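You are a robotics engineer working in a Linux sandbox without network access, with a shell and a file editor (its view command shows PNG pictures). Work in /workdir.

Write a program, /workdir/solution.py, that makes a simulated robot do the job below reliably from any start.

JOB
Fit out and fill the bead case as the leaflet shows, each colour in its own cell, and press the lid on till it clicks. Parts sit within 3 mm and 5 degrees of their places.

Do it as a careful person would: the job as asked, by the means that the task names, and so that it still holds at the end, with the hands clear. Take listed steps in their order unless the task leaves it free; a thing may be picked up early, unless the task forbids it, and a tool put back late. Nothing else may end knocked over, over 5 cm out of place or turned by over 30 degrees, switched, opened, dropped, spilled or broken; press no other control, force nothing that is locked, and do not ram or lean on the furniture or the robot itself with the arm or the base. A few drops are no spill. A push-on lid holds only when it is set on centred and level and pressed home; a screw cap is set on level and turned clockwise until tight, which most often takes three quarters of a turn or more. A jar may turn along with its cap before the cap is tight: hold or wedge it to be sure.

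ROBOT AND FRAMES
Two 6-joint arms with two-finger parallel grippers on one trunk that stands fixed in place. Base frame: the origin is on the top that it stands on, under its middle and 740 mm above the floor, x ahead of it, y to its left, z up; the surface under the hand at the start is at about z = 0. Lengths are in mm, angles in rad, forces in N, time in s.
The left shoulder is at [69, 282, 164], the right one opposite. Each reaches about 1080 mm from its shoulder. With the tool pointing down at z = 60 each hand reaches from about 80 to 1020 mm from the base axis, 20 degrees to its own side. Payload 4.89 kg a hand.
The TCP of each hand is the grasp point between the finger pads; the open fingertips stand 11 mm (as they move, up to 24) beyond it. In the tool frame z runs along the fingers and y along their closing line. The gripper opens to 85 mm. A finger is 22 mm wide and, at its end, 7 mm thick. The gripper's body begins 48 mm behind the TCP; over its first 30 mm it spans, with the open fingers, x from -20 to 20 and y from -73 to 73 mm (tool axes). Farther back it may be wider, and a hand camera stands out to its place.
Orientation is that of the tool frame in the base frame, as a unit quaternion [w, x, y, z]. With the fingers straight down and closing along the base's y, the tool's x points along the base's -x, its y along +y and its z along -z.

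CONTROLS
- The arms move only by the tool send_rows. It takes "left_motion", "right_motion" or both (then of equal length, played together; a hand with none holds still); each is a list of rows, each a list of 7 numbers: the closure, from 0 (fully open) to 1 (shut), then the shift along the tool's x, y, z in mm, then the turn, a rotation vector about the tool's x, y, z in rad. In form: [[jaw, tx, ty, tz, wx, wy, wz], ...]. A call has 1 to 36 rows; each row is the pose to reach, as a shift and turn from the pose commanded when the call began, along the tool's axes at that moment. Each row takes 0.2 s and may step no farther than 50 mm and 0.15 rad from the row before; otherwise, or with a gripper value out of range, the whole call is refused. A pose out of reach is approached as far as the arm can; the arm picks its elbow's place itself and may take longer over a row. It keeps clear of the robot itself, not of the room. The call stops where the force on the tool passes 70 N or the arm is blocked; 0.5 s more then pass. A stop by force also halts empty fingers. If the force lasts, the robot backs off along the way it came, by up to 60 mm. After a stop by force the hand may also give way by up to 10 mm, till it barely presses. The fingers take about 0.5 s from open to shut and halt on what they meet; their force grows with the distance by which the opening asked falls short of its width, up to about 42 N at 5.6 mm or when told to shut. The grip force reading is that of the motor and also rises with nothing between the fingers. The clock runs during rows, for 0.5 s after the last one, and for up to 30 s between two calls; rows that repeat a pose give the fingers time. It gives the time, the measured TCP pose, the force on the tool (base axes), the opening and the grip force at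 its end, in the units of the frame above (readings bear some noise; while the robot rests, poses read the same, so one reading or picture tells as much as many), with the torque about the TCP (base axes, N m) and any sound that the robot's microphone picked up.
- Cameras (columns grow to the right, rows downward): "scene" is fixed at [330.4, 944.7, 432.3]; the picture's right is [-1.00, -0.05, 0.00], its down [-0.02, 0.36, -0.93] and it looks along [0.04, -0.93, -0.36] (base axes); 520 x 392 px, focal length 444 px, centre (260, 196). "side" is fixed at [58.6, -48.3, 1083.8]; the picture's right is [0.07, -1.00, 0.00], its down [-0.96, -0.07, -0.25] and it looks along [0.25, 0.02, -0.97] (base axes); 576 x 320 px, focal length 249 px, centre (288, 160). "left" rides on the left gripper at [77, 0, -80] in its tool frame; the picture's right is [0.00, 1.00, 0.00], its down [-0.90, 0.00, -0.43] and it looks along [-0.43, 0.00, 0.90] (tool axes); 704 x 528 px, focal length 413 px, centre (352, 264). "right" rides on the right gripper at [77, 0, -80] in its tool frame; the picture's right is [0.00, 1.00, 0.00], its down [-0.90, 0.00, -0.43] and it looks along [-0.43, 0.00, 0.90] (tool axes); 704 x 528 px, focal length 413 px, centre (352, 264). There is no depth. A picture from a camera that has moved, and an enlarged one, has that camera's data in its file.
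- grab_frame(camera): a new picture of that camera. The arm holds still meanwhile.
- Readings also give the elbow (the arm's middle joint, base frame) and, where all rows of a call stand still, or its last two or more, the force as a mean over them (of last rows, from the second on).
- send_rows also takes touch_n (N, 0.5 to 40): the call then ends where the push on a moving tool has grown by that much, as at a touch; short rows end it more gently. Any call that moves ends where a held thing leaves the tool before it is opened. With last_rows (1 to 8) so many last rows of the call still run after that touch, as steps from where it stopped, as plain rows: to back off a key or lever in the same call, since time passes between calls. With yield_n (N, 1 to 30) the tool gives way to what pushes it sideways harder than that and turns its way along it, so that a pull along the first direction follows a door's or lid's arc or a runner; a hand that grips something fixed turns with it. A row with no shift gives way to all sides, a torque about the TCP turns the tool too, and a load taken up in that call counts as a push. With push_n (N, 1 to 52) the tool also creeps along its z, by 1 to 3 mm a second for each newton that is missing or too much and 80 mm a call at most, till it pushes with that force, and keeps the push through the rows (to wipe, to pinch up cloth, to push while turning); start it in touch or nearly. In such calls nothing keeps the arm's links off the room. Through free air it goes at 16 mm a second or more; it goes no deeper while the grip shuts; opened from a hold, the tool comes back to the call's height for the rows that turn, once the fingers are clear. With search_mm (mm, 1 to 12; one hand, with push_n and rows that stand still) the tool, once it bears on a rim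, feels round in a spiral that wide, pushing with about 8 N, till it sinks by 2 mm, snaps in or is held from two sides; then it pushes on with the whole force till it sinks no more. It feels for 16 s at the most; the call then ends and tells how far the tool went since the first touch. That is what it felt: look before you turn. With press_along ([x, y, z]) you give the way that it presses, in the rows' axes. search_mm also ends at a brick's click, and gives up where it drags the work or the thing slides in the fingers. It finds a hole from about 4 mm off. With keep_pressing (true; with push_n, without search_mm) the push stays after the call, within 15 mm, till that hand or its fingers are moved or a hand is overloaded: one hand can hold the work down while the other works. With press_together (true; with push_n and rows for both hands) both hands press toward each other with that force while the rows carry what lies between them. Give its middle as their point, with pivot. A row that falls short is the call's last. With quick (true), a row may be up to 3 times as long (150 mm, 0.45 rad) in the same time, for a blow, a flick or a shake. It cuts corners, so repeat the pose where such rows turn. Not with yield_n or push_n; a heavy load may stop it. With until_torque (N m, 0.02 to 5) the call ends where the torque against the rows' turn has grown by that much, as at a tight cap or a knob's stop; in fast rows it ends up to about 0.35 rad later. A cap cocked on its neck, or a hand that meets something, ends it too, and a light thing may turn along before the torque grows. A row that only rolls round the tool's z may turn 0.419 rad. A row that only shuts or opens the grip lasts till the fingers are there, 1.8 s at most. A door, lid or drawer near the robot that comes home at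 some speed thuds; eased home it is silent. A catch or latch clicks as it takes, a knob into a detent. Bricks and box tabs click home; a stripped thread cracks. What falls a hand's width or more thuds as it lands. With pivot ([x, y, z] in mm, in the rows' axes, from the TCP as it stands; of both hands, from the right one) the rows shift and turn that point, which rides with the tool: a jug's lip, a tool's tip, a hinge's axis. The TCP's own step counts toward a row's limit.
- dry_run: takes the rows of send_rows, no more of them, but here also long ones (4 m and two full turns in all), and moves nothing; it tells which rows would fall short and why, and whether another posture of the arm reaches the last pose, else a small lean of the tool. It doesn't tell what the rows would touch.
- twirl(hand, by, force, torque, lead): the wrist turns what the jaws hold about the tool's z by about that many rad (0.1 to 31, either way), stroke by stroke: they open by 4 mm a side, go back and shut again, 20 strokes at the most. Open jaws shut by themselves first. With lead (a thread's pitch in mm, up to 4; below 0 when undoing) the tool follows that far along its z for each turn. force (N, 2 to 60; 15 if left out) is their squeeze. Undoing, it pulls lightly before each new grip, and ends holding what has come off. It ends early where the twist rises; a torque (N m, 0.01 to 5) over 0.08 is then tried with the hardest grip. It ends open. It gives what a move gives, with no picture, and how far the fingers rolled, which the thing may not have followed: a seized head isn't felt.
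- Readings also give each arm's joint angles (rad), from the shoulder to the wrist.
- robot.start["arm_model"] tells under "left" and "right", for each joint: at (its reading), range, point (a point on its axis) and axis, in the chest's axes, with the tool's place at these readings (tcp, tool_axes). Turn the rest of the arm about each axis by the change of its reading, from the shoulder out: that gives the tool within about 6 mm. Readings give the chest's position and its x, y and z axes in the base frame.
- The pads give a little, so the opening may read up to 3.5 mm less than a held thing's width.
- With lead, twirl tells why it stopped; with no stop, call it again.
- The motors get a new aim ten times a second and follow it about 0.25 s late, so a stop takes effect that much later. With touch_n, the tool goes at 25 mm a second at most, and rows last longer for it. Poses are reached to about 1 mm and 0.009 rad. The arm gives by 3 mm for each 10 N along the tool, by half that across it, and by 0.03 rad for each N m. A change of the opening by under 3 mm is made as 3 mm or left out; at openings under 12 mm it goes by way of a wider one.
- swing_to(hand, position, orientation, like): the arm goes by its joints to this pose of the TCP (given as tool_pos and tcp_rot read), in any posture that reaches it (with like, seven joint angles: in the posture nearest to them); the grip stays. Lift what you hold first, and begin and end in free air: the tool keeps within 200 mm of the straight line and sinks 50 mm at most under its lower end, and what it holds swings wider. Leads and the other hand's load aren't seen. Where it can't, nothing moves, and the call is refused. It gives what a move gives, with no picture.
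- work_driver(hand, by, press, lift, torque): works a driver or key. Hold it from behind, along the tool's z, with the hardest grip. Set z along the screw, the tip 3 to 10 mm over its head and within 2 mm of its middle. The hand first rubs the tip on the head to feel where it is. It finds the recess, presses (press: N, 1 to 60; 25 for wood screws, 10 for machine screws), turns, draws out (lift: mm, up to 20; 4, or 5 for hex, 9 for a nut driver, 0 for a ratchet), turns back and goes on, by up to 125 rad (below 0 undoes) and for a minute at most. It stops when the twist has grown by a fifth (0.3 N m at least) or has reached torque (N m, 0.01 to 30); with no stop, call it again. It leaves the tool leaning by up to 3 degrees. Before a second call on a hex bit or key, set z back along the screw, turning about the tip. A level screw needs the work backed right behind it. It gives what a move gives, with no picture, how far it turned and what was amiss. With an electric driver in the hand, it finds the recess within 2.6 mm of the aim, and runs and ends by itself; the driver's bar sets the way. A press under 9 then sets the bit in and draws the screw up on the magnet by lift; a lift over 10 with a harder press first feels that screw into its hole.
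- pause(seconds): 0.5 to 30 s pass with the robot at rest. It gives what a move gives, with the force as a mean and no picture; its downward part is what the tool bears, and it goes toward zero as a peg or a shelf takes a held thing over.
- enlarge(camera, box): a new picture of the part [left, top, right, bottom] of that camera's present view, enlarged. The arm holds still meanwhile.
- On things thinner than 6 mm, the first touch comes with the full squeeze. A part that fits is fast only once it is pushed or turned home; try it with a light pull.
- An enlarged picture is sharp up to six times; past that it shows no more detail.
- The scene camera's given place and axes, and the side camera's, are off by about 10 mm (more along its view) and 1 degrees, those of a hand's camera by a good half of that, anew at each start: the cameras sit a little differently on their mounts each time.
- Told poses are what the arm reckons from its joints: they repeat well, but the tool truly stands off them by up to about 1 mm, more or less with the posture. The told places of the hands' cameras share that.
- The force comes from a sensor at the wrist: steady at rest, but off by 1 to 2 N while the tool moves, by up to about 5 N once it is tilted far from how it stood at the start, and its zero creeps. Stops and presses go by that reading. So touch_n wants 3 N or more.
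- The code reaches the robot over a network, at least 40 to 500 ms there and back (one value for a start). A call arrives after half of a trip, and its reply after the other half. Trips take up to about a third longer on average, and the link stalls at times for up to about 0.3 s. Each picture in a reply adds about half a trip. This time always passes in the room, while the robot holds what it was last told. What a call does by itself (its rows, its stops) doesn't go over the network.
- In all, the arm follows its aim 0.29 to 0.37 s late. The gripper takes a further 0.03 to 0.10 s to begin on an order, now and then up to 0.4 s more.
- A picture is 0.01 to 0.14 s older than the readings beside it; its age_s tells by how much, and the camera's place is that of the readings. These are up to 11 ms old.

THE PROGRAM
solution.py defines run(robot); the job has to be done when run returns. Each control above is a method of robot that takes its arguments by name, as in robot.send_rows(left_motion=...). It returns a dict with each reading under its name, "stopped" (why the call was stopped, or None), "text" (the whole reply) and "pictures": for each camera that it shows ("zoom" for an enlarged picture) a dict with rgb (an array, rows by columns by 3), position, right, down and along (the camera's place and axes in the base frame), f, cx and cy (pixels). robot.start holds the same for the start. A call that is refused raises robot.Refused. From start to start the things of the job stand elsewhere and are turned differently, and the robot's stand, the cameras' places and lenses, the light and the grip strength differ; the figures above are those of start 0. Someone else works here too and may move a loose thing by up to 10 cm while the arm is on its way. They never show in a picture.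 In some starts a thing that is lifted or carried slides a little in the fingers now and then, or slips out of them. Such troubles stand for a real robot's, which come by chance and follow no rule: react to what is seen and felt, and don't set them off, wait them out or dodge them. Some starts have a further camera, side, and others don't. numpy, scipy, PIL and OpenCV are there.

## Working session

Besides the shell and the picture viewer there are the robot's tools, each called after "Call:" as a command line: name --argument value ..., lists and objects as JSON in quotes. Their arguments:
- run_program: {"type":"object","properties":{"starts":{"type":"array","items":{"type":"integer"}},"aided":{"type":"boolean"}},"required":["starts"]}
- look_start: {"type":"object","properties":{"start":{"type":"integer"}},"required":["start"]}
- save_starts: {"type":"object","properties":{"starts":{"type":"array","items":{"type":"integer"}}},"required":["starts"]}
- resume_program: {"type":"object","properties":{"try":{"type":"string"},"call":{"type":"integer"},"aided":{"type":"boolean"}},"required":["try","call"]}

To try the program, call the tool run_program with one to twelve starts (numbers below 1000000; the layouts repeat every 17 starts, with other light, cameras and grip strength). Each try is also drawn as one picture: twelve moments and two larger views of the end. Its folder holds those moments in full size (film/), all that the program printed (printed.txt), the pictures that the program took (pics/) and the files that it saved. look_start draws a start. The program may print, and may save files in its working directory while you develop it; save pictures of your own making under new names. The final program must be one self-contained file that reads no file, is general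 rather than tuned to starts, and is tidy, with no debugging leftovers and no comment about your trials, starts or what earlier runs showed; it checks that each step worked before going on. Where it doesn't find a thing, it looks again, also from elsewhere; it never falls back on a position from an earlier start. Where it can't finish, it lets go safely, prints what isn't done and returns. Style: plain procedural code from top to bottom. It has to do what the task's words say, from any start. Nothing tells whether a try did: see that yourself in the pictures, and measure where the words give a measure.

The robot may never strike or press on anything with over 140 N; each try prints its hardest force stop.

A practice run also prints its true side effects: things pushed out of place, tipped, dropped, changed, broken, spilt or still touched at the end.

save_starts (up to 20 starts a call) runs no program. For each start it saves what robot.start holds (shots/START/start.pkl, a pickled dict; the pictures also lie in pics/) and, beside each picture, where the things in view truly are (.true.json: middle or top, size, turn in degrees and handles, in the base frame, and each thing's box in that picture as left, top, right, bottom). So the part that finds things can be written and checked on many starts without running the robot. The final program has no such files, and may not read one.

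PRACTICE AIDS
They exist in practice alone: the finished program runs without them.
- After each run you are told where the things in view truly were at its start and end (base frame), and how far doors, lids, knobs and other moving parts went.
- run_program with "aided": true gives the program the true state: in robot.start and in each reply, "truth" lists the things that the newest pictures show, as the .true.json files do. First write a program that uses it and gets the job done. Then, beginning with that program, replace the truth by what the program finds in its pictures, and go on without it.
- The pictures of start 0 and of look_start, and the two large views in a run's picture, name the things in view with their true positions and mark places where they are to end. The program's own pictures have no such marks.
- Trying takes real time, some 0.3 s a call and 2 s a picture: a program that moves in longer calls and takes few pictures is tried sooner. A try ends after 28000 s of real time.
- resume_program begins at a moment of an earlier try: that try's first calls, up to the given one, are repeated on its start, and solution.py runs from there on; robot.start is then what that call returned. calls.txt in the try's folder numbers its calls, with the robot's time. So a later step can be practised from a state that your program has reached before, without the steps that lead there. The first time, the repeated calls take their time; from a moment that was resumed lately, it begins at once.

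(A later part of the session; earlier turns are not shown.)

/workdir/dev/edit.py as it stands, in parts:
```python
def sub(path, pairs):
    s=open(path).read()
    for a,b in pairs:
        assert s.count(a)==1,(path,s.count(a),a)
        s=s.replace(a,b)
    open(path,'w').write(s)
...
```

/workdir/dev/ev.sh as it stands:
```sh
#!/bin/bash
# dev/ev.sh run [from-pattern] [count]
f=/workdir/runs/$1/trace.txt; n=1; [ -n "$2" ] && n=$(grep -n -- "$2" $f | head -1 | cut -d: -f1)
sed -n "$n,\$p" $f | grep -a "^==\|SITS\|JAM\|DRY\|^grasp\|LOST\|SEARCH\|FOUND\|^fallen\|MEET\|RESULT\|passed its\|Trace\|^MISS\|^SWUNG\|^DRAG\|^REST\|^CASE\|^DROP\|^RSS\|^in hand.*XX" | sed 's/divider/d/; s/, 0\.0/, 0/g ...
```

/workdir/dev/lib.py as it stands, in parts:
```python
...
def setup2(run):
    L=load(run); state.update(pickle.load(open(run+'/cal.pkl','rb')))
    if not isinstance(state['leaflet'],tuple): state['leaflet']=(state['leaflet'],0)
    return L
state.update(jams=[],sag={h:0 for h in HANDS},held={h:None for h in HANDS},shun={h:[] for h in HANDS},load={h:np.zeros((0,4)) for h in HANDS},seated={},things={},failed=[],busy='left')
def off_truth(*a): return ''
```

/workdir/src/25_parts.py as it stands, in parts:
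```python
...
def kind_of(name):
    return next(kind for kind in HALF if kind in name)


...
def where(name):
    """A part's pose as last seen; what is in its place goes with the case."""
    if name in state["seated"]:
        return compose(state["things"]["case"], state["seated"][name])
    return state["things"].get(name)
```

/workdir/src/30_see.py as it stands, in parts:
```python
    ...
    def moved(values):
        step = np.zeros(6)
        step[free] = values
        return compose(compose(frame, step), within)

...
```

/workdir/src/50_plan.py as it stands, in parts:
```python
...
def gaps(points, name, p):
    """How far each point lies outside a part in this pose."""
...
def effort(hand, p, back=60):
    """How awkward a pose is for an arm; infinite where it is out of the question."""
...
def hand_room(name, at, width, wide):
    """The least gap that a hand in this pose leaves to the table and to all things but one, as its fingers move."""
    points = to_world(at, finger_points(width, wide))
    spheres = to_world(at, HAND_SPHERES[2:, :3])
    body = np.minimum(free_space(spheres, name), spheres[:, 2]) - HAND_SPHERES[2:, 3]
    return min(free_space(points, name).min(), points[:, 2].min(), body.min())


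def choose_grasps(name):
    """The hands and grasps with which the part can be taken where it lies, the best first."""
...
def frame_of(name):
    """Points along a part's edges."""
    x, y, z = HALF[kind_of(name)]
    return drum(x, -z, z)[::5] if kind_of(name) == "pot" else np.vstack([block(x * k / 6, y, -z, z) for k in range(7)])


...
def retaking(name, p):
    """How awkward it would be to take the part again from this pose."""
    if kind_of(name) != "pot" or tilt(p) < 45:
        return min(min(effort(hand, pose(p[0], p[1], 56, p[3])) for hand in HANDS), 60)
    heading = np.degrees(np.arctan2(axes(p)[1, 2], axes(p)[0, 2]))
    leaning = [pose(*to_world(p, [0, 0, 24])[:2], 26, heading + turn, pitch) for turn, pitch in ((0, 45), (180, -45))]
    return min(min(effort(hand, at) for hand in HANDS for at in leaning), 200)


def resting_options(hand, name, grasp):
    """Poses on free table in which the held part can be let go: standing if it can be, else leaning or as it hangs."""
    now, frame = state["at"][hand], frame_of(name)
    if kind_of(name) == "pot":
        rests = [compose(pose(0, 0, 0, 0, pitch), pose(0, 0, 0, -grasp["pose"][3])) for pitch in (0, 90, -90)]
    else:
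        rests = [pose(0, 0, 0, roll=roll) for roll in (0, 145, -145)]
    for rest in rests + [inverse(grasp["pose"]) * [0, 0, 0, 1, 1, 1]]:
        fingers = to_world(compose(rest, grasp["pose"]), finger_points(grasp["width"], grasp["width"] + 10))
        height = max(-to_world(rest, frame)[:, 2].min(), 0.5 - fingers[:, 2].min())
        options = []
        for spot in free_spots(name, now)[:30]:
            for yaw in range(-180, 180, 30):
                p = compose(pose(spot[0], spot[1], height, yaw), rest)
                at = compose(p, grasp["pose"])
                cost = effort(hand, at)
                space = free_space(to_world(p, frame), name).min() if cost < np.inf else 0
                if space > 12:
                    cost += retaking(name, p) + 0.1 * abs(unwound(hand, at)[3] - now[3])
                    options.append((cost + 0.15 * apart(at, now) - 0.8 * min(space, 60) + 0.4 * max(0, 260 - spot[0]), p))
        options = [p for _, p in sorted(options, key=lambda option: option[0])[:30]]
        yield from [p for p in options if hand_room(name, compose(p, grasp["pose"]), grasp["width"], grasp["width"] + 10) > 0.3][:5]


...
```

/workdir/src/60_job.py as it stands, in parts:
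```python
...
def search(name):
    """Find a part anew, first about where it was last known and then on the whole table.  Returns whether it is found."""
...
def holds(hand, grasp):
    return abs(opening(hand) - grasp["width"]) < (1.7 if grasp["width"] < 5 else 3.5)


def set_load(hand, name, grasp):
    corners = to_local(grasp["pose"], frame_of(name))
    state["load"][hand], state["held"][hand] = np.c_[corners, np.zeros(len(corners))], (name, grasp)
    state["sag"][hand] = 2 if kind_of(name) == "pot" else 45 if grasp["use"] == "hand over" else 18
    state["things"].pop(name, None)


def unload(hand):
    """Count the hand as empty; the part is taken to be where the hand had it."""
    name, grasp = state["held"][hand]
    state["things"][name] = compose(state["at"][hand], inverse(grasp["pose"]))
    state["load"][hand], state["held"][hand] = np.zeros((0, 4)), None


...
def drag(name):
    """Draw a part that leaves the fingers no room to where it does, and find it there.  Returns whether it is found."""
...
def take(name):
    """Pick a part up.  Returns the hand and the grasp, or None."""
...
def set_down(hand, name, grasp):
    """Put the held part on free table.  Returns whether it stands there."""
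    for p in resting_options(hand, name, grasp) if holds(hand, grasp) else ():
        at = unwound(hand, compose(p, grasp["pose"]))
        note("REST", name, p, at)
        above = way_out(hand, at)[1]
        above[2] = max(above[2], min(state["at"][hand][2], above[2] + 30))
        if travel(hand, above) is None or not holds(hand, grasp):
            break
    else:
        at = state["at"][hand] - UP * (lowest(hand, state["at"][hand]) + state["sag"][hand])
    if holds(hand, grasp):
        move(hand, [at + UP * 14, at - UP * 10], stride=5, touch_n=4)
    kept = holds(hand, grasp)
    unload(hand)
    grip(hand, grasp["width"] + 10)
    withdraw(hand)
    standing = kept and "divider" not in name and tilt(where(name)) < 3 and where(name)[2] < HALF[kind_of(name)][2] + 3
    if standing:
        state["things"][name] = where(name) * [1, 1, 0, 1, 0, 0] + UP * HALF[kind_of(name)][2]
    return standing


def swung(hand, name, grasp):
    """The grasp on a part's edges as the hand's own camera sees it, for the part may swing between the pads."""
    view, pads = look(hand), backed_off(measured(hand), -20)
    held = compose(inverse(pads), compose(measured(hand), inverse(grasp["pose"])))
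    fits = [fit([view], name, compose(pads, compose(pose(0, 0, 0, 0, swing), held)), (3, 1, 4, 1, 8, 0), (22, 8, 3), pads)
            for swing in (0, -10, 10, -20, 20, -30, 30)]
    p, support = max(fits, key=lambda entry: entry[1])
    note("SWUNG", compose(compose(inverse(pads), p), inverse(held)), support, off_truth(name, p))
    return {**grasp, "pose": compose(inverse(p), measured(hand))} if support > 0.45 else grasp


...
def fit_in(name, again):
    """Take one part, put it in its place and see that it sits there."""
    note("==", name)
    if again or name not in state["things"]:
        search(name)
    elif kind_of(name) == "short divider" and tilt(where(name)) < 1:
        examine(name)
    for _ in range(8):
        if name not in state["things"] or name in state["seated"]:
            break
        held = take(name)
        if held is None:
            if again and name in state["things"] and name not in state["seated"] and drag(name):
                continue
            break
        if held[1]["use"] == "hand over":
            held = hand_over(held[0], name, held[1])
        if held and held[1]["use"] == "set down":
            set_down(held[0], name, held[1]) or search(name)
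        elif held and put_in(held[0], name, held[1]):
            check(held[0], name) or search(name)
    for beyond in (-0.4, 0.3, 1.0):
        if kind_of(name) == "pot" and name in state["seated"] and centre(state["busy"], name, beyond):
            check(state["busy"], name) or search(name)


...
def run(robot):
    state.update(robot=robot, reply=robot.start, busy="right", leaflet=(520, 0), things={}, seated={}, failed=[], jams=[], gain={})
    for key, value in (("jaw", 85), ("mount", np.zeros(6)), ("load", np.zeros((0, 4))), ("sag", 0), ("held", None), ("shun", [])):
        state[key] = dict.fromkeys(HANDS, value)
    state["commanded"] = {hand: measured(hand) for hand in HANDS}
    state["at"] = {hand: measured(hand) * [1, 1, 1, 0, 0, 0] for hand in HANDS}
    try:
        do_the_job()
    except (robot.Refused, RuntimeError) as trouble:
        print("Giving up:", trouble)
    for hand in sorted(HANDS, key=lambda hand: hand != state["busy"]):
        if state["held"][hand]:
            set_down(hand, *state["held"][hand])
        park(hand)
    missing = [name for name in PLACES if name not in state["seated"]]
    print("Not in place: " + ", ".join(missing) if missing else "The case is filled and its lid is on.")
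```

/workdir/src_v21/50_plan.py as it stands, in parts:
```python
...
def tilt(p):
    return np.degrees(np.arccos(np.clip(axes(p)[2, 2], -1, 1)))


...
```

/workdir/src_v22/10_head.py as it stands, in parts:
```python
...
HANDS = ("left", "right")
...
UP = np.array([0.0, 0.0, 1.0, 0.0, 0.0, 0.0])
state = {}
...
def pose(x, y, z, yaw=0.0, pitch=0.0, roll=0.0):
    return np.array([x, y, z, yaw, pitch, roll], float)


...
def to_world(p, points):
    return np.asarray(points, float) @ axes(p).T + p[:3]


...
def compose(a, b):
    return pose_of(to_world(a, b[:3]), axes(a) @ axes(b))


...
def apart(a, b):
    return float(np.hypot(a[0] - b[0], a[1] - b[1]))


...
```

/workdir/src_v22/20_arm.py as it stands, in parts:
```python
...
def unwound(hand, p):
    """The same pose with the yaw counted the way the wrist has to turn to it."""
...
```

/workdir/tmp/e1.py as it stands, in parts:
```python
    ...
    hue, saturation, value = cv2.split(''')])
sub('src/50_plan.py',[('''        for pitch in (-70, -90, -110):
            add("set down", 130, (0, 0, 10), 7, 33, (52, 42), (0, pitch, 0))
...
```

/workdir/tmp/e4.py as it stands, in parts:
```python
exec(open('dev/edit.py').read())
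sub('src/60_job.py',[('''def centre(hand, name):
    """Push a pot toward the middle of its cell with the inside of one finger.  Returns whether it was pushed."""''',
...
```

Call:
run_program --starts '[40,41,42,43,48,50]' --aided true

```text
start 40: the program ran to its end; ended at 2264 s after 1177 calls; force stops 0; side effects: none; picture: runs/025_start40/film.png
truly, at the start (base frame, mm): bead case middle [346.0, 95.0, 26.0], turned -89.0 degrees; long divider middle [440.0, 296.0, 19.0], turned -106.0 degrees; long divider middle [409.0, 305.0, 19.0], turned -106.0 degrees; short divider middle [313.0, 332.0, 19.0], turned -106.0 degrees; short divider middle [345.0, 323.0, 19.0], turned -106.0 degrees; short divider middle [377.0, 314.0, 19.0], turned -106.0 degrees; bead pot middle [145.0, -143.0, 21.0], turned 123.0 degrees; bead pot middle [482.0, 98.0, 21.0], turned -153.0 degrees; bead pot middle [276.0, -108.0, 21.0], turned 179.0 degrees; bead pot middle [156.0, -250.0, 21.0], turned -87.0 degrees; bead pot middle [190.0, 314.0, 21.0], turned 156.0 degrees; bead pot middle [471.0, 170.0, 21.0], turned 36.0 degrees; bead pot middle [390.0, -74.0, 21.0], turned 27.0 degrees; bead pot middle [252.0, 435.0, 21.0], turned -114.0 degrees; clip box middle [159.0, 65.0, 20.0], turned -44.0 degrees; case lid middle [395.0, -252.0, 19.0], turned -85.0 degrees
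truly, at the end (base frame, mm): bead case middle [348.0, 96.0, 26.0], turned -88.0 degrees; long divider middle [366.0, 97.0, 19.0], turned -88.0 degrees; long divider middle [315.0, 95.0, 19.0], turned -89.0 degrees; short divider middle [363.0, 52.0, 19.0], turned 2.0 degrees; short divider middle [362.0, 96.0, 19.0], turned 2.0 degrees; short divider middle [361.0, 142.0, 19.0], turned 2.0 degrees; bead pot middle [145.0, -143.0, 21.0], turned 123.0 degrees; bead pot middle [500.0, 151.0, 17.0], turned 127.0 degrees; bead pot middle [276.0, -108.0, 21.0], turned 179.0 degrees; bead pot middle [156.0, -250.0, 21.0], turned -87.0 degrees; bead pot middle [339.0, 164.0, 25.0], turned 81.0 degrees; bead pot middle [471.0, 170.0, 21.0], turned 36.0 degrees; bead pot middle [340.0, 73.0, 25.0], turned -32.0 degrees; bead pot middle [252.0, 435.0, 21.0], turned -114.0 degrees; clip box middle [293.0, 94.0, 24.0], turned -88.0 degrees; case lid middle [348.0, 96.0, 63.0], turned -88.0 degrees
FAILED orange pot; Not in place: red pot, orange pot, yellow pot, green pot, blue pot, pink pot

start 41: the program ran to its end; ended at 2034 s after 1195 calls; force stops 0; side effects: none; picture: runs/025_start41/film.png
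truly, at the start (base frame, mm): bead case middle [305.0, 49.0, 26.0], turned 81.0 degrees; long divider middle [451.0, 271.0, 19.0], turned -85.0 degrees; long divider middle [418.0, 269.0, 19.0], turned -85.0 degrees; short divider middle [320.0, 260.0, 19.0], turned -85.0 degrees; short divider middle [353.0, 263.0, 19.0], turned -85.0 degrees; short divider middle [386.0, 266.0, 19.0], turned -85.0 degrees; bead pot middle [102.0, 30.0, 21.0], turned 85.0 degrees; bead pot middle [169.0, 80.0, 21.0], turned -164.0 degrees; bead pot middle [437.0, 99.0, 21.0], turned -120.0 degrees; bead pot middle [128.0, -166.0, 21.0], turned -134.0 degrees; bead pot middle [223.0, 305.0, 21.0], turned -1.0 degrees; bead pot middle [397.0, -99.0, 21.0], turned 168.0 degrees; bead pot middle [20.0, 176.0, 21.0], turned 1.0 degrees; bead pot middle [166.0, 243.0, 21.0], turned -33.0 degrees; clip box middle [253.0, -93.0, 20.0], turned -2.0 degrees; case lid middle [369.0, -244.0, 19.0], turned 95.0 degrees
truly, at the end (base frame, mm): bead case middle [306.0, 47.0, 26.0], turned 81.0 degrees; long divider middle [289.0, 50.0, 19.0], turned -99.0 degrees; long divider middle [339.0, 42.0, 19.0], turned -99.0 degrees; short divider middle [300.0, 94.0, 19.0], turned 171.0 degrees; short divider middle [292.0, 49.0, 19.0], turned 171.0 degrees; short divider middle [285.0, 5.0, 19.0], turned 171.0 degrees; bead pot middle [252.0, -18.0, 25.0], turned -20.0 degrees; bead pot middle [169.0, 80.0, 21.0], turned -164.0 degrees; bead pot middle [268.0, 76.0, 25.0], turned 92.0 degrees; bead pot middle [128.0, -166.0, 21.0], turned -134.0 degrees; bead pot middle [223.0, 305.0, 21.0], turned -1.0 degrees; bead pot middle [397.0, -99.0, 21.0], turned 168.0 degrees; bead pot middle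 [318.0, 67.0, 25.0], turned -84.0 degrees; bead pot middle [166.0, 243.0, 21.0], turned -33.0 degrees; clip box middle [360.0, 39.0, 24.0], turned 81.0 degrees; case lid middle [305.0, 47.0, 63.0], turned 81.0 degrees
Not in place: orange pot, green pot, teal pot, blue pot, pink pot

start 42: the program ran to its end; ended at 3447 s after 2047 calls; force stops 0; side effects: none; picture: runs/025_start42/film.png
truly, at the start (base frame, mm): bead case middle [340.0, 25.0, 26.0], turned 83.0 degrees; long divider middle [483.0, 314.0, 19.0], turned -96.0 degrees; long divider middle [451.0, 317.0, 19.0], turned -96.0 degrees; short divider middle [352.0, 327.0, 19.0], turned -96.0 degrees; short divider middle [385.0, 324.0, 19.0], turned -96.0 degrees; short divider middle [418.0, 321.0, 19.0], turned -96.0 degrees; bead pot middle [113.0, -145.0, 21.0], turned -50.0 degrees; bead pot middle [141.0, 97.0, 21.0], turned -90.0 degrees; bead pot middle [102.0, 9.0, 21.0], turned -41.0 degrees; bead pot middle [116.0, -66.0, 21.0], turned -10.0 degrees; bead pot middle [285.0, 316.0, 21.0], turned -171.0 degrees; bead pot middle [470.0, 71.0, 21.0], turned -153.0 degrees; bead pot middle [407.0, 184.0, 21.0], turned 153.0 degrees; bead pot middle [351.0, 451.0, 21.0], turned -73.0 degrees; clip box middle [175.0, 302.0, 20.0], turned -97.0 degrees; case lid middle [379.0, -239.0, 19.0], turned -102.0 degrees
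truly, at the end (base frame, mm): bead case middle [340.0, 24.0, 26.0], turned 83.0 degrees; long divider middle [323.0, 26.0, 19.0], turned -97.0 degrees; long divider middle [373.0, 20.0, 19.0], turned -97.0 degrees; short divider middle [332.0, 70.0, 19.0], turned 173.0 degrees; short divider middle [327.0, 26.0, 19.0], turned 173.0 degrees; short divider middle [321.0, -19.0, 19.0], turned 173.0 degrees; bead pot middle [290.0, -38.0, 25.0], turned 4.0 degrees; bead pot middle [294.0, 7.0, 25.0], turned 150.0 degrees; bead pot middle [102.0, 9.0, 21.0], turned -41.0 degrees; bead pot middle [116.0, -66.0, 21.0], turned -10.0 degrees; bead pot middle [285.0, 316.0, 21.0], turned -171.0 degrees; bead pot middle [470.0, 71.0, 21.0], turned -153.0 degrees; bead pot middle [351.0, 45.0, 25.0], turned 80.0 degrees; bead pot middle [351.0, 451.0, 21.0], turned -73.0 degrees; clip box middle [394.0, 18.0, 24.0], turned -97.0 degrees; case lid middle [339.0, 24.0, 63.0], turned -97.0 degrees
Not in place: yellow pot, green pot, teal pot, blue pot, pink pot

start 43: the program ran to its end; ended at 1921 s after 1159 calls; force stops 0; side effects: none; picture: runs/025_start43/film.png
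truly, at the start (base frame, mm): bead case middle [343.0, -38.0, 26.0], turned -86.0 degrees; long divider middle [481.0, 142.0, 19.0], turned -91.0 degrees; long divider middle [448.0, 143.0, 19.0], turned -91.0 degrees; short divider middle [349.0, 144.0, 19.0], turned -91.0 degrees; short divider middle [382.0, 144.0, 19.0], turned -91.0 degrees; short divider middle [415.0, 143.0, 19.0], turned -91.0 degrees; bead pot middle [160.0, -265.0, 21.0], turned -158.0 degrees; bead pot middle [435.0, -186.0, 21.0], turned -132.0 degrees; bead pot middle [468.0, -81.0, 21.0], turned -161.0 degrees; bead pot middle [315.0, -192.0, 21.0], turned -170.0 degrees; bead pot middle [185.0, 222.0, 21.0], turned 66.0 degrees; bead pot middle [137.0, 15.0, 21.0], turned 8.0 degrees; bead pot middle [310.0, 243.0, 21.0], turned -48.0 degrees; bead pot middle [114.0, 278.0, 21.0], turned -91.0 degrees; clip box middle [235.0, -73.0, 20.0], turned 92.0 degrees; case lid middle [361.0, -344.0, 19.0], turned 79.0 degrees
truly, at the end (base frame, mm): bead case middle [344.0, -37.0, 26.0], turned -85.0 degrees; long divider middle [361.0, -36.0, 19.0], turned -85.0 degrees; long divider middle [310.0, -40.0, 19.0], turned -85.0 degrees; short divider middle [361.0, -81.0, 19.0], turned 5.0 degrees; short divider middle [358.0, -37.0, 19.0], turned 5.0 degrees; short divider middle [353.0, 8.0, 19.0], turned 5.0 degrees; bead pot middle [381.0, 33.0, 25.0], turned 180.0 degrees; bead pot middle [435.0, -186.0, 21.0], turned -132.0 degrees; bead pot middle [468.0, -81.0, 21.0], turned -161.0 degrees; bead pot middle [392.0, -102.0, 25.0], turned -100.0 degrees; bead pot middle [331.0, 30.0, 25.0], turned 55.0 degrees; bead pot middle [137.0, 15.0, 21.0], turned 8.0 degrees; bead pot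 middle [310.0, 243.0, 21.0], turned -48.0 degrees; bead pot middle [114.0, 278.0, 21.0], turned -91.0 degrees; clip box middle [289.0, -41.0, 24.0], turned 95.0 degrees; case lid middle [344.0, -37.0, 63.0], turned 95.0 degrees
Not in place: orange pot, yellow pot, blue pot, purple pot, pink pot

start 48: the program ran to its end; ended at 2279 s after 1399 calls; force stops 0; side effects: none; picture: runs/025_start48/film.png
truly, at the start (base frame, mm): bead case middle [293.0, 22.0, 26.0], turned -94.0 degrees; long divider middle [459.0, 221.0, 19.0], turned -86.0 degrees; long divider middle [426.0, 218.0, 19.0], turned -86.0 degrees; short divider middle [328.0, 211.0, 19.0], turned -86.0 degrees; short divider middle [361.0, 213.0, 19.0], turned -86.0 degrees; short divider middle [393.0, 216.0, 19.0], turned -86.0 degrees; bead pot middle [130.0, -291.0, 21.0], turned 168.0 degrees; bead pot middle [421.0, 6.0, 21.0], turned -13.0 degrees; bead pot middle [555.0, 320.0, 21.0], turned -14.0 degrees; bead pot middle [234.0, -227.0, 21.0], turned 7.0 degrees; bead pot middle [334.0, 324.0, 21.0], turned -128.0 degrees; bead pot middle [38.0, -131.0, 21.0], turned -56.0 degrees; bead pot middle [99.0, 126.0, 21.0], turned 73.0 degrees; bead pot middle [485.0, -24.0, 21.0], turned -52.0 degrees; clip box middle [125.0, -13.0, 20.0], turned 80.0 degrees; case lid middle [407.0, -330.0, 19.0], turned -114.0 degrees
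truly, at the end (base frame, mm): bead case middle [294.0, 21.0, 26.0], turned -94.0 degrees; long divider middle [312.0, 20.0, 19.0], turned -94.0 degrees; long divider middle [261.0, 24.0, 19.0], turned -94.0 degrees; short divider middle [304.0, -24.0, 19.0], turned -4.0 degrees; short divider middle [308.0, 20.0, 19.0], turned -4.0 degrees; short divider middle [311.0, 65.0, 19.0], turned -4.0 degrees; bead pot middle [130.0, -291.0, 21.0], turned 168.0 degrees; bead pot middle [339.0, 40.0, 25.0], turned 28.0 degrees; bead pot middle [555.0, 320.0, 21.0], turned -14.0 degrees; bead pot middle [332.0, -50.0, 25.0], turned -38.0 degrees; bead pot middle [334.0, 324.0, 21.0], turned -128.0 degrees; bead pot middle [38.0, -131.0, 21.0], turned -56.0 degrees; bead pot middle [99.0, 126.0, 21.0], turned 73.0 degrees; bead pot middle [282.0, -44.0, 25.0], turned 24.0 degrees; clip box middle [240.0, 25.0, 24.0], turned 86.0 degrees; case lid middle [294.0, 21.0, 63.0], turned -94.0 degrees
Not in place: red pot, yellow pot, teal pot, blue pot, purple pot

start 50: the program ran to its end; ended at 6044 s after 3245 calls; force stops 0; side effects: none; picture: runs/025_start50/film.png
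truly, at the start (base frame, mm): bead case middle [269.0, -17.0, 26.0], turned -88.0 degrees; long divider middle [430.0, 258.0, 19.0], turned -86.0 degrees; long divider middle [397.0, 255.0, 19.0], turned -86.0 degrees; short divider middle [298.0, 247.0, 19.0], turned -86.0 degrees; short divider middle [331.0, 250.0, 19.0], turned -86.0 degrees; short divider middle [364.0, 252.0, 19.0], turned -86.0 degrees; bead pot middle [66.0, 101.0, 21.0], turned -75.0 degrees; bead pot middle [269.0, -229.0, 21.0], turned -88.0 degrees; bead pot middle [310.0, 347.0, 21.0], turned 49.0 degrees; bead pot middle [91.0, -274.0, 21.0], turned 6.0 degrees; bead pot middle [234.0, 345.0, 21.0], turned -76.0 degrees; bead pot middle [421.0, -70.0, 21.0], turned 4.0 degrees; bead pot middle [507.0, 290.0, 21.0], turned 69.0 degrees; bead pot middle [131.0, -146.0, 21.0], turned 168.0 degrees; clip box middle [159.0, 203.0, 20.0], turned 120.0 degrees; case lid middle [428.0, -338.0, 19.0], turned -93.0 degrees
truly, at the end (base frame, mm): bead case middle [269.0, -18.0, 26.0], turned -88.0 degrees; long divider middle [286.0, -17.0, 19.0], turned -88.0 degrees; long divider middle [235.0, -19.0, 19.0], turned -88.0 degrees; short divider middle [284.0, -63.0, 19.0], turned 2.0 degrees; short divider middle [283.0, -18.0, 19.0], turned 2.0 degrees; short divider middle [282.0, 28.0, 19.0], turned 2.0 degrees; bead pot middle [281.0, 140.0, 17.0], turned 93.0 degrees; bead pot middle [269.0, -229.0, 21.0], turned -88.0 degrees; bead pot middle [382.0, 141.0, 17.0], turned -96.0 degrees; bead pot middle [91.0, -274.0, 21.0], turned 6.0 degrees; bead pot middle [259.0, 49.0, 25.0], turned -150.0 degrees; bead pot middle [421.0, -70.0, 21.0], turned 4.0 degrees; bead pot middle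 [507.0, 290.0, 21.0], turned 69.0 degrees; bead pot middle [131.0, -146.0, 21.0], turned 168.0 degrees; clip box middle [215.0, -19.0, 24.0], turned 92.0 degrees; case lid middle [269.0, -18.0, 63.0], turned -88.0 degrees
FAILED red pot; FAILED yellow pot; Not in place: red pot, orange pot, yellow pot, green pot, blue pot, purple pot, pink pot
```

```bash
cd /workdir && W=130 dev/ev.sh 025_start40 "== orange pot" 14 | grep -v ^fallen; echo; W=130 dev/ev.sh 025_start50 "== red pot" 60 | grep -v "^fallen\|^SEARCH"
```

```text
== orange pot
grasp orange pot left put in 52 [482.2, 99.2, 56.7, -30.1, 0, 0]
DROP [430.8, 118.4, 147.6, -59.5, 0, 5.0]
LOST orange pot [430.8, 118.4, 147.6, -59.5, 0, 5.0]
SEARCH orange pot [433.5, 120.0, 112.1, -29.6, -2.5, 4.3]
FOUND orange pot [500.5, 151.4, 17.0, 35.0, 90.0, 0] | true [-0.6, -0.1, 0] yaw -88.0 tilt 88
== orange pot
SEARCH orange pot [500.5, 151.4, 17.0, 35.0, 90.0, 0]
FOUND orange pot [500.5, 151.4, 17.0, 34.9, 90.0, 0] | true [-0.6, -0.1, 0] yaw -87.9 tilt 88
== orange pot

== red pot
grasp red pot left put in 52 [64.7, 101.8, 56.7, -0.2, 0, 0]
DROP [231.1, 80.9, 148.9, -63.0, 0, 7.1]
LOST red pot [231.1, 80.9, 148.9, -63.0, 0, 7.1]
FOUND red pot [216.4, 100.2, 17.0, 75.4, 90.0, 0] | true [0.2, -1.6, 0] yaw -88.4 tilt 88
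grasp red pot left set down 52 [218.9, 109.9, 33.2, -104.6, 0, 0]
REST red pot [280.0, 140.0, 17.0, 0, 90.0, 0] [290.0, 140.0, 33.2, -180.0, 0, 0]
FOUND red pot [277.5, 144.4, 17.0, 0.9, 90.0, 0] | true [1.4, -1.4, -1.0] yaw -88.9 tilt 88
grasp red pot left set down 52 [287.5, 144.6, 33.2, 0.9, 0, 0]
REST red pot [280.0, 140.0, 17.0, 0, 90.0, 0] [290.0, 140.0, 33.2, 0, 0, 0]
FOUND red pot [280.3, 137.3, 17.0, 1.7, 90.0, 0] | true [1.7, -0.4, 0] yaw -88.7 tilt 88
grasp red pot left set down 52 [290.3, 137.6, 33.2, 1.7, 0, 0]
REST red pot [280.0, 140.0, 17.0, 0, 90.0, 0] [290.0, 140.0, 33.2, 0, 0, 0]
FOUND red pot [279.6, 141.2, 17.0, 1.3, 90.0, 0] | true [1.4, -1.2, 0] yaw -87.3 tilt 88
grasp red pot left set down 52 [289.6, 141.4, 33.2, 1.3, 0, 0]
REST red pot [280.0, 140.0, 17.0, 0, 90.0, 0] [290.0, 140.0, 33.2, 0, 0, 0]
FOUND red pot [279.1, 145.5, 17.0, 1.8, 90.0, 0] | true [1.8, -1.6, 0] yaw -88.8 tilt 88
grasp red pot left set down 52 [289.1, 145.8, 33.2, 1.8, 0, 0]
REST red pot [280.0, 140.0, 17.0, 0, 90.0, 0] [290.0, 140.0, 33.2, 0, 0, 0]
FOUND red pot [280.2, 143.3, 17.0, 1.2, 90.0, 0] | true [1.7, -1.3, 0] yaw -88.2 tilt 88
grasp red pot left set down 52 [290.2, 143.5, 33.2, 1.2, 0, 0]
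REST red pot [280.0, 140.0, 17.0, 0, 90.0, 0] [290.0, 140.0, 33.2, 0, 0, 0]
FOUND red pot [280.1, 142.4, 17.0, 1.7, 90.0, 0] | true [1.9, -1.5, 0] yaw -88.7 tilt 88
grasp red pot left set down 52 [290.1, 142.7, 33.2, 1.7, 0, 0]
REST red pot [280.0, 140.0, 17.0, 0, 90.0, 0] [290.0, 140.0, 33.2, 0, 0, 0]
FOUND red pot [280.2, 140.8, 17.0, 1.0, 90.0, 0] | true [1.8, -0.8, 0] yaw -89.0 tilt 88
== yellow pot
grasp yellow pot left put in 52 [308.8, 348.2, 56.7, -30.1, 0, 0]
DROP [307.6, 292.2, 145.6, -39.0, 0, 1.5]
LOST yellow pot [307.6, 292.2, 145.6, -39.0, 0, 1.5]
FOUND yellow pot [307.8, 347.2, 17.0, -146.0, 90.0, 0] | true [-0.4, 1.7, 0] yaw 83.0 tilt 88
grasp yellow pot left set down 52 [304.0, 344.7, 32.2, 34.0, 20.0, 0]
REST yellow pot [380.0, 140.0, 17.0, -180.0, 90.0, 0] [375.5, 140.0, 32.2, 0, 20.0, 0]
```

```bash
cd /workdir && cat > tmp/e5.py <<'E'
exec(open('dev/edit.py').read())
sub('src/50_plan.py',[('''    return min(min(effort(hand, at) for hand in HANDS for at in leaning), 200)
''','''    return min([200] + [effort(hand, at) for at in leaning if hand_room(name, at, 33, 52) > 2 for hand in HANDS])
'''),
('''pose(*to_world(p, [0, 0, 24])[:2], 26, heading + turn, pitch)''','''pose(*to_world(p, [0, 0, 24])[:2], 29, heading + turn, pitch)'''),
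('''                    cost += retaking(name, p) + 0.1 * abs(unwound(hand, at)[3] - now[3])
''','''                    cost += retaking(name, p) + 0.1 * abs(unwound(hand, at)[3] - now[3])
                    cost += 30 * sum(other == name and apart(p, before) < 50 for other, before in state["rested"])
''')])
sub('src/60_job.py',[('''    kept = holds(hand, grasp)
    unload(hand)
''','''    kept = holds(hand, grasp)
    unload(hand)
    state["rested"].append((name, where(name)))
'''),
('failed=[], jams=[], gain={})','gain={},\n                 failed=[], jams=[], rested=[])'),
('''def swung(hand''','''def make_room(name):
    """Move the nearest loose pot or box that hems a part in.  Returns whether one was moved."""
    frame = to_world(where(name), frame_of(name))
    near = [(gaps(frame, other, where(other)).min(), other) for other in state["things"]
            if kind_of(other) in ("pot", "clip box") and other != name and other not in state["seated"]]
    for gap, other in sorted(near):
        held = take(other) if gap < 65 else None
        if held:
            set_down(held[0], other, held[1]) or search(other)
            return True
    return False


def swung(hand'''),
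('''name not in state["seated"] and drag(name):''','''name not in state["seated"] and (drag(name) or make_room(name)):''')])
E
python tmp/e5.py; sed -i 's/state.update(jams=\[\],/state.update(rested=[],jams=[],/' dev/lib.py; cat > tmp/g2.py <<'E'
exec(open('dev/lib.py').read())
def load_state(r,k):
    L=setup2('runs/'+r); l=L[k] if isinstance(k,int) else [x for x in L if k(x)][-1]
    state['things']=dict(l['things']); state['seated']=dict(l['seated'])
load_state('025_start40',lambda l:'teal pot' not in l['seated'] and 'short divider 3' in l['seated'] and 'teal pot' in l['things'] and 'orange pot' in l['things'])
name='orange pot'; state['things'][name]=pose(500.5,151.4,17,35,90); print(state['leaflet'],choose_grasps(name))
state['things'].pop('blue pot'); print([(h,g['cost'],compose(where(name),g['pose']).round()) for h,g in choose_grasps(name)][:3])
load_state('025_start50',lambda l:'teal pot' not in l['seated'] and 'red pot' in l['things'] and 'yellow pot' in l['things'] and tilt(l['things']['yellow pot'])<5)
name='red pot'; state['things'][name]=pose(280,140,17,0,90); h,g=choose_grasps(name)[0]; state['at']={h:compose(where(name),g['pose'])+UP*90}; set_load(h,name,g)
t=time.time(); ps=list(islice(resting_options(h,name,g),4)); print(time.time()-t)
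for p in ps:
    state['things'][name]=p; print(p,[(h,g['cost'],compose(where(name),g['pose']).round()) for h,g in choose_grasps(name)][:1])
E
python tmp/g2.py;  W=130 dev/ev.sh 025_start42 "" 400 | grep -v "^fallen\|^SEARCH\|^FOUND\|^RESULT\|^SITS" | cut -c1-60 | awk '{printf "%s ", ($1=="==")? "\n"$0":" : ($1=="grasp")? "g("$(NF-6)$(NF-5)")" : $1}' | cut -c1-400
```

```text
(530, 99) []
[('left', 130.0, array([ 500.,  151.,   29., -145.,   40.,   -0.])), ('left', 148.0, array([506., 161.,  32.,  35.,  -0., -18.])), ('left', 148.0, array([ 506.,  161.,   32., -145.,    0.,   18.]))]
6.57620906829834
[320. 140.  17.  -0.  90.   0.] [('left', 85.0, array([345., 140.,  29.,   0.,  40.,   0.]))]
[340. 140.  17.  -0.  90.   0.] [('left', 85.0, array([365., 140.,  29.,   0.,  40.,   0.]))]
[280. 140.  17.  30.  90.   0.] [('left', 56.0, array([301., 152.,  23.,  30.,  55.,   0.]))]
[300. 140.  17.  30.  90.   0.] [('left', 56.0, array([321., 152.,  23.,  30.,  55.,   0.]))]

== long d 1: g(in24) DROP LOST g(in24) 
== long d 2: g(in24) DROP LOST g(in24) 
== short d 1: g(in24) DROP LOST g(in24) 
== short d 2: g(in24) DROP LOST g(in24) 
== short d 3: g(in24) DROP LOST g(in24) 
== red pot: g(in52) DROP LOST g(in52) 
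== orange pot: g(in52) DROP LOST g(setdown) REST g(setdown) REST g(setdown) REST g(setdown) REST g(setdown) REST g(setdown) REST g(setdown) REST 
== orange pot: g(setdown) REST g(setdown) REST g(setdown) g(setdown) REST g(setdown) REST g(setdown) REST g(setdown) REST g(setdown) g(setdown) REST g(setdown) REST 
== orange pot: g(setdown) REST g(setdown) REST g(setdown) REST g(setdown) REST g(setdown) REST g(putin) 
== purple pot: g(putin) DROP LOST g(setdown) REST g(putin) 
== clip box: g(setdown) DROP LOST g(setdown) REST g(in42) 
== lid: g(40[380.1,) DROP LOST g(40[381.2,) RSS 
```

```bash
cd /workdir && W=130 dev/ev.sh 025_start42 "== orange pot" 130 | grep -v "^fallen\|^SEARCH" | sed -n '2,17p;62,76p'; for s in 40 41 43 48; do echo; echo $s; W=130 dev/ev.sh 025_start$s "" 400 | grep -v "^fallen\|^SEARCH\|^FOUND\|^RESULT\|^SITS" | sed 's/put in.*/P/; s/set down.*/S/; s/hand over.*/H/' | awk '{printf "%s ", ($1=="==")? "|"$2 $4":" : ($1=="grasp")? $NF : substr($1,1,4)}' | cut -c1-900; done
```

```text
grasp orange pot left put in 52 [143.1, 98.1, 56.7, -29.8, 0, 0]
DROP [157.2, 92.3, 145.2, -36.0, 0, -0.9]
LOST orange pot [157.2, 92.3, 145.2, -36.0, 0, -0.9]
FOUND orange pot [107.1, 57.5, 17.0, -128.3, 90.0, 0] | true [1.8, 0.1, 0] yaw 88.3 tilt 88
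grasp orange pot left set down 52 [100.9, 49.7, 33.2, -128.3, 0, 0]
REST orange pot [260.0, 220.0, 17.0, -120.0, 90.0, 0] [255.0, 211.3, 33.2, -120.0, 0, 0]
FOUND orange pot [261.6, 219.6, 17.0, -119.5, 90.0, 0] | true [1.7, 0.3, 0] yaw 87.5 tilt 88
grasp orange pot left set down 52 [256.6, 210.9, 33.2, 60.5, 0, 0]
REST orange pot [260.0, 220.0, 17.0, -120.0, 90.0, 0] [255.0, 211.3, 33.2, 60.0, 0, 0]
FOUND orange pot [263.3, 218.9, 17.0, -119.2, 90.0, 0] | true [1.4, -0.7, 0] yaw 88.2 tilt 88
grasp orange pot left set down 52 [258.4, 210.2, 33.2, 60.8, 0, 0]
REST orange pot [260.0, 220.0, 17.0, -120.0, 90.0, 0] [255.0, 211.3, 33.2, 60.0, 0, 0]
FOUND orange pot [259.2, 221.5, 17.0, -119.8, 90.0, 0] | true [1.9, -0.3, 0] yaw 87.8 tilt 88
grasp orange pot left set down 52 [254.2, 212.9, 33.2, 60.2, 0, 0]
REST orange pot [260.0, 220.0, 17.0, -120.0, 90.0, 0] [255.0, 211.3, 33.2, 60.0, 0, 0]
FOUND orange pot [263.3, 220.1, 17.0, -118.0, 90.0, 0] | true [1.6, -0.7, 0] yaw 87.0 tilt 88
grasp orange pot left set down 52 [260.8, 211.5, 33.2, 61.9, 0, 0]
REST orange pot [260.0, 220.0, 17.0, -120.0, 90.0, 0] [255.0, 211.3, 33.2, 60.0, 0, 0]
FOUND orange pot [262.6, 220.5, 17.0, -118.2, 90.0, 0] | true [1.6, 0.2, 0] yaw 77.2 tilt 88

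40
|long1: P DROP LOST P |long2: P DROP LOST P |short1: P DROP LOST P |short2: P DROP LOST P |short3: P DROP LOST |short3: DRAG DRAG DRAG DRAG DRAG DRAG DRAG H MEET SWUN |orange: P DROP LOST |orange: |orange: |teal: S REST P |purple: P DROP LOST P |clip: P DROP LOST P |lid: P DROP LOST P RSS 

41
|long1: P DROP LOST P |long2: P DROP LOST H MEET SWUN |short1: P DROP LOST H MEET SWUN |short2: P DROP LOST H MEET SWUN |short3: P DROP LOST P |red: P DROP LOST S S |yellow: P DROP LOST S |purple: P DROP LOST S REST P |clip: P DROP LOST DRAG H MEET SWUN |lid: P DROP LOST P P RSS 

43
|long1: P DROP LOST H MEET SWUN |long2: P DROP LOST P |short1: P DROP LOST H MEET SWUN |short2: P DROP LOST P JAM REST P |short3: P DROP LOST H MEET SWUN |red: S REST DROP S REST S REST P |green: P DROP LOST P |teal: P DROP LOST S REST S REST P |clip: P DROP LOST P |lid: P DROP LOST P RSS 

48
|long1: P DROP LOST P |long2: P DROP LOST P |short1: P |short2: P DROP LOST P |short3: P DROP LOST DRAG H MEET SWUN |orange: P DROP LOST S REST S REST P |green: P DROP LOST S REST S REST P |pink: P DROP LOST S REST S REST S REST S REST S REST S REST S S REST |pink: P |clip: P DROP LOST P |lid: P DROP LOST P RSS 
```

```bash
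cd /workdir && W=130 dev/ev.sh 025_start41 "== red pot" 36 | grep -v "^fallen\|^SEARCH"; W=130 dev/ev.sh 025_start40 "== short divider 3" 50 | grep "^FOUND\|^DRAG\|grasp" | head -20; grep -a -A9 "^DRAG" runs/025_start40/trace.txt | sed -n 12,21p | cut -c1-230
```

```text
== red pot
grasp red pot left put in 52 [102.4, 28.9, 56.7, -14.6, 0, 0]
DROP [260.9, -16.4, 146.6, -98.6, 0, -10.0]
LOST red pot [260.9, -16.4, 146.6, -98.6, 0, -10.0]
FOUND red pot [259.8, -20.3, 55.0, 64.0, 180.0, 0] | true [-0.1, 0.8, -30.0] yaw -83.0 tilt 0
grasp red pot left set down 42 [259.2, -12.4, 74.9, -86.0, -45.0, 0]
FOUND red pot [260.1, -20.3, 55.0, 120.5, 180.0, 0] | true [0.8, 0.7, -30.0] yaw 40.5 tilt 0
grasp red pot right set down 52 [264.0, -13.5, 74.9, 60.5, 45.0, 0]
FOUND red pot [259.2, -20.8, 25.0, 180.0, 0, 0] | true [0.2, -0.8, 0] yaw -19.0 tilt 0
SITS red pot [-5.0, -8.8, -0.2, 0, 0, 0] 0.87 | true [-5.7, -8.3, 0] yaw 80.0 tilt 0
SITS red pot [-4.5, -1.7, 0.2, 0, 0, 0] 0.74 | true [-5.6, -2.3, 0] yaw 79.0 tilt 0
SITS red pot [-4.5, -0.1, -0.2, 0, 0, 0] 0.71 | true [-5.9, -0.3, 0] yaw 79.0 tilt 0
== yellow pot
grasp yellow pot left put in 52 [437.5, 98.9, 56.7, -29.4, 0, 0]
DROP [274.3, 72.5, 146.6, -98.7, 0, -10.0]
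LOST yellow pot [274.3, 72.5, 146.6, -98.7, 0, -10.0]
FOUND yellow pot [271.0, 76.3, 55.0, 96.5, 180.0, 0] | true [0.7, -0.1, -30.0] yaw -1.5 tilt 0
grasp yellow pot left set down 52 [278.3, 73.1, 74.9, -23.5, 45.0, 0]
FOUND yellow pot [271.1, 76.1, 25.0, 0, 0, 0] | true [-0.1, 0.9, 0] yaw -85.0 tilt 0
SITS yellow pot [2.0, -5.2, 0.9, 0, 0, 0] 0.9 | true [1.8, -5.0, 0] yaw 14.0 tilt 0
SITS yellow pot [1.9, -1.8, 0.9, 0, 0, 0] 0.88 | true [1.2, -1.1, 0] yaw 12.0 tilt 0
grasp short d 3 left put in 24 [317.6, 307.7, 42.8, -105.9, 0, 0]
FOUND short d 3 [336.4, 243.0, 1.5, -34.3, 0, 90.0] | true [0.2, -1.1, 0.5] yaw 0.3 tilt 90
FOUND short d 3 [336.4, 243.1, 1.5, -34.3, 0, 90.0] | true [0.2, -1.1, 0.5] yaw 0.3 tilt 90
DRAG short d 3 left [336.4, 243.1, 26.3, 55.7, 0, 0] [356.0, 239.0, 26.3, 55.7, 0, 0]
FOUND short d 3 [342.5, 241.8, 1.5, -34.2, 0, 90.0] | true [0.0, -1.0, 0.5] yaw 0.2 tilt 90
DRAG short d 3 left [342.5, 241.8, 26.3, 55.8, 0, 0] [362.1, 237.7, 26.3, 55.8, 0, 0]
FOUND short d 3 [351.4, 240.1, 1.5, -34.2, 0, 90.0] | true [0.3, -1.1, 0.5] yaw 0.2 tilt 90
DRAG short d 3 left [338.0, 249.2, 26.3, 55.8, 0, 0] [357.6, 245.1, 26.3, 55.8, 0, 0]
FOUND short d 3 [359.1, 238.6, 1.5, -34.2, 0, 90.0] | true [0.3, -0.6, 0.5] yaw 0.2 tilt 90
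DRAG short d 3 left [345.7, 247.7, 26.3, 55.8, 0, 0] [365.3, 243.7, 26.3, 55.8, 0, 0]
FOUND short d 3 [363.5, 237.9, 1.5, -33.9, 0, 90.0] | true [0.1, -1.0, 0.5] yaw -0.1 tilt 90
DRAG short d 3 left [350.0, 246.9, 26.3, 56.1, 0, 0] [369.6, 242.9, 26.3, 56.1, 0, 0]
FOUND short d 3 [375.4, 235.5, 1.5, -33.3, 0, 90.0] | true [-0.1, -0.6, 0.5] yaw 0.3 tilt 90
DRAG short d 3 left [361.9, 244.4, 26.3, 56.7, 0, 0] [381.5, 240.6, 26.3, 56.7, 0, 0]
FOUND short d 3 [388.4, 233.4, 1.5, -31.9, 0, 90.0] | true [-0.1, -0.5, 0.5] yaw -0.1 tilt 90
DRAG short d 3 left [388.4, 233.4, 26.3, 58.1, 0, 0] [289.7, 249.8, 26.3, 58.1, 0, 0]
FOUND short d 3 [309.7, 247.0, 1.5, -31.5, 0, 90.0] | true [-0.1, -1.2, 0.5] yaw -0.5 tilt 90
grasp short d 3 left hand over 36 [285.8, 261.7, 24.0, -31.5, 0, 0]
DRAG short divider 3 left [342.5, 241.8, 26.3, 55.8, 0.0, 0.0] [362.1, 237.7, 26.3, 55.8, 0.0, 0.0]
    989.2 l [342.5, 241.8, 90.0, 55.8, 0.0, 0.0] err [-0.1, 0.7, -0.1] F [0.0, -0.3, -0.1] op 0.0 21.0
    991.2 l [342.5, 241.8, 50.3, 55.8, 0.0, 0.0] err [-0.2, 0.6, -0.1] F [-0.1, -0.4, -0.1] op 0.0 21.3
    994.2 l [342.5, 241.8, 22.3, 55.8, 0.0, 0.0] err [0.1, 0.6, 4.3] F [0.0, -0.4, 0.2] op 0.0 18.9 stopped in row 10 (left hand): the force on the tool changed by as much as was asked; the commanded pose now lies on the row's lin
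    996.2 l [362.1, 237.7, 26.5, 55.8, 0.0, 0.0] err [-0.4, 0.7, 0.1] F [-1.8, 0.7, 3.4] op 0.0 18.2
    998.0 l [361.7, 238.5, 90.0, 55.9, 0.2, -0.1] err [-0.2, -0.1, -0.7] F [0.5, 0.0, -1.3] op 0.0 21.1
SEARCH short divider 3 [362.1, 237.7, 1.5, -34.2, 0.0, 90.0]
    1000.7 l [328.3, 188.1, 211.5, 55.8, -15.0, 0.0] err [-0.0, -0.4, -0.9] F [0.8, -0.1, -0.9] op 84.7 0.1
  pic 116 look_at>search>drag left
    1007.1 l [387.8, 275.4, 211.5, -102.6, -15.0, 0.0] err [0.5, -1.2, -0.6] F [-1.7, -0.3, 0.3] op 84.7 0.1
```

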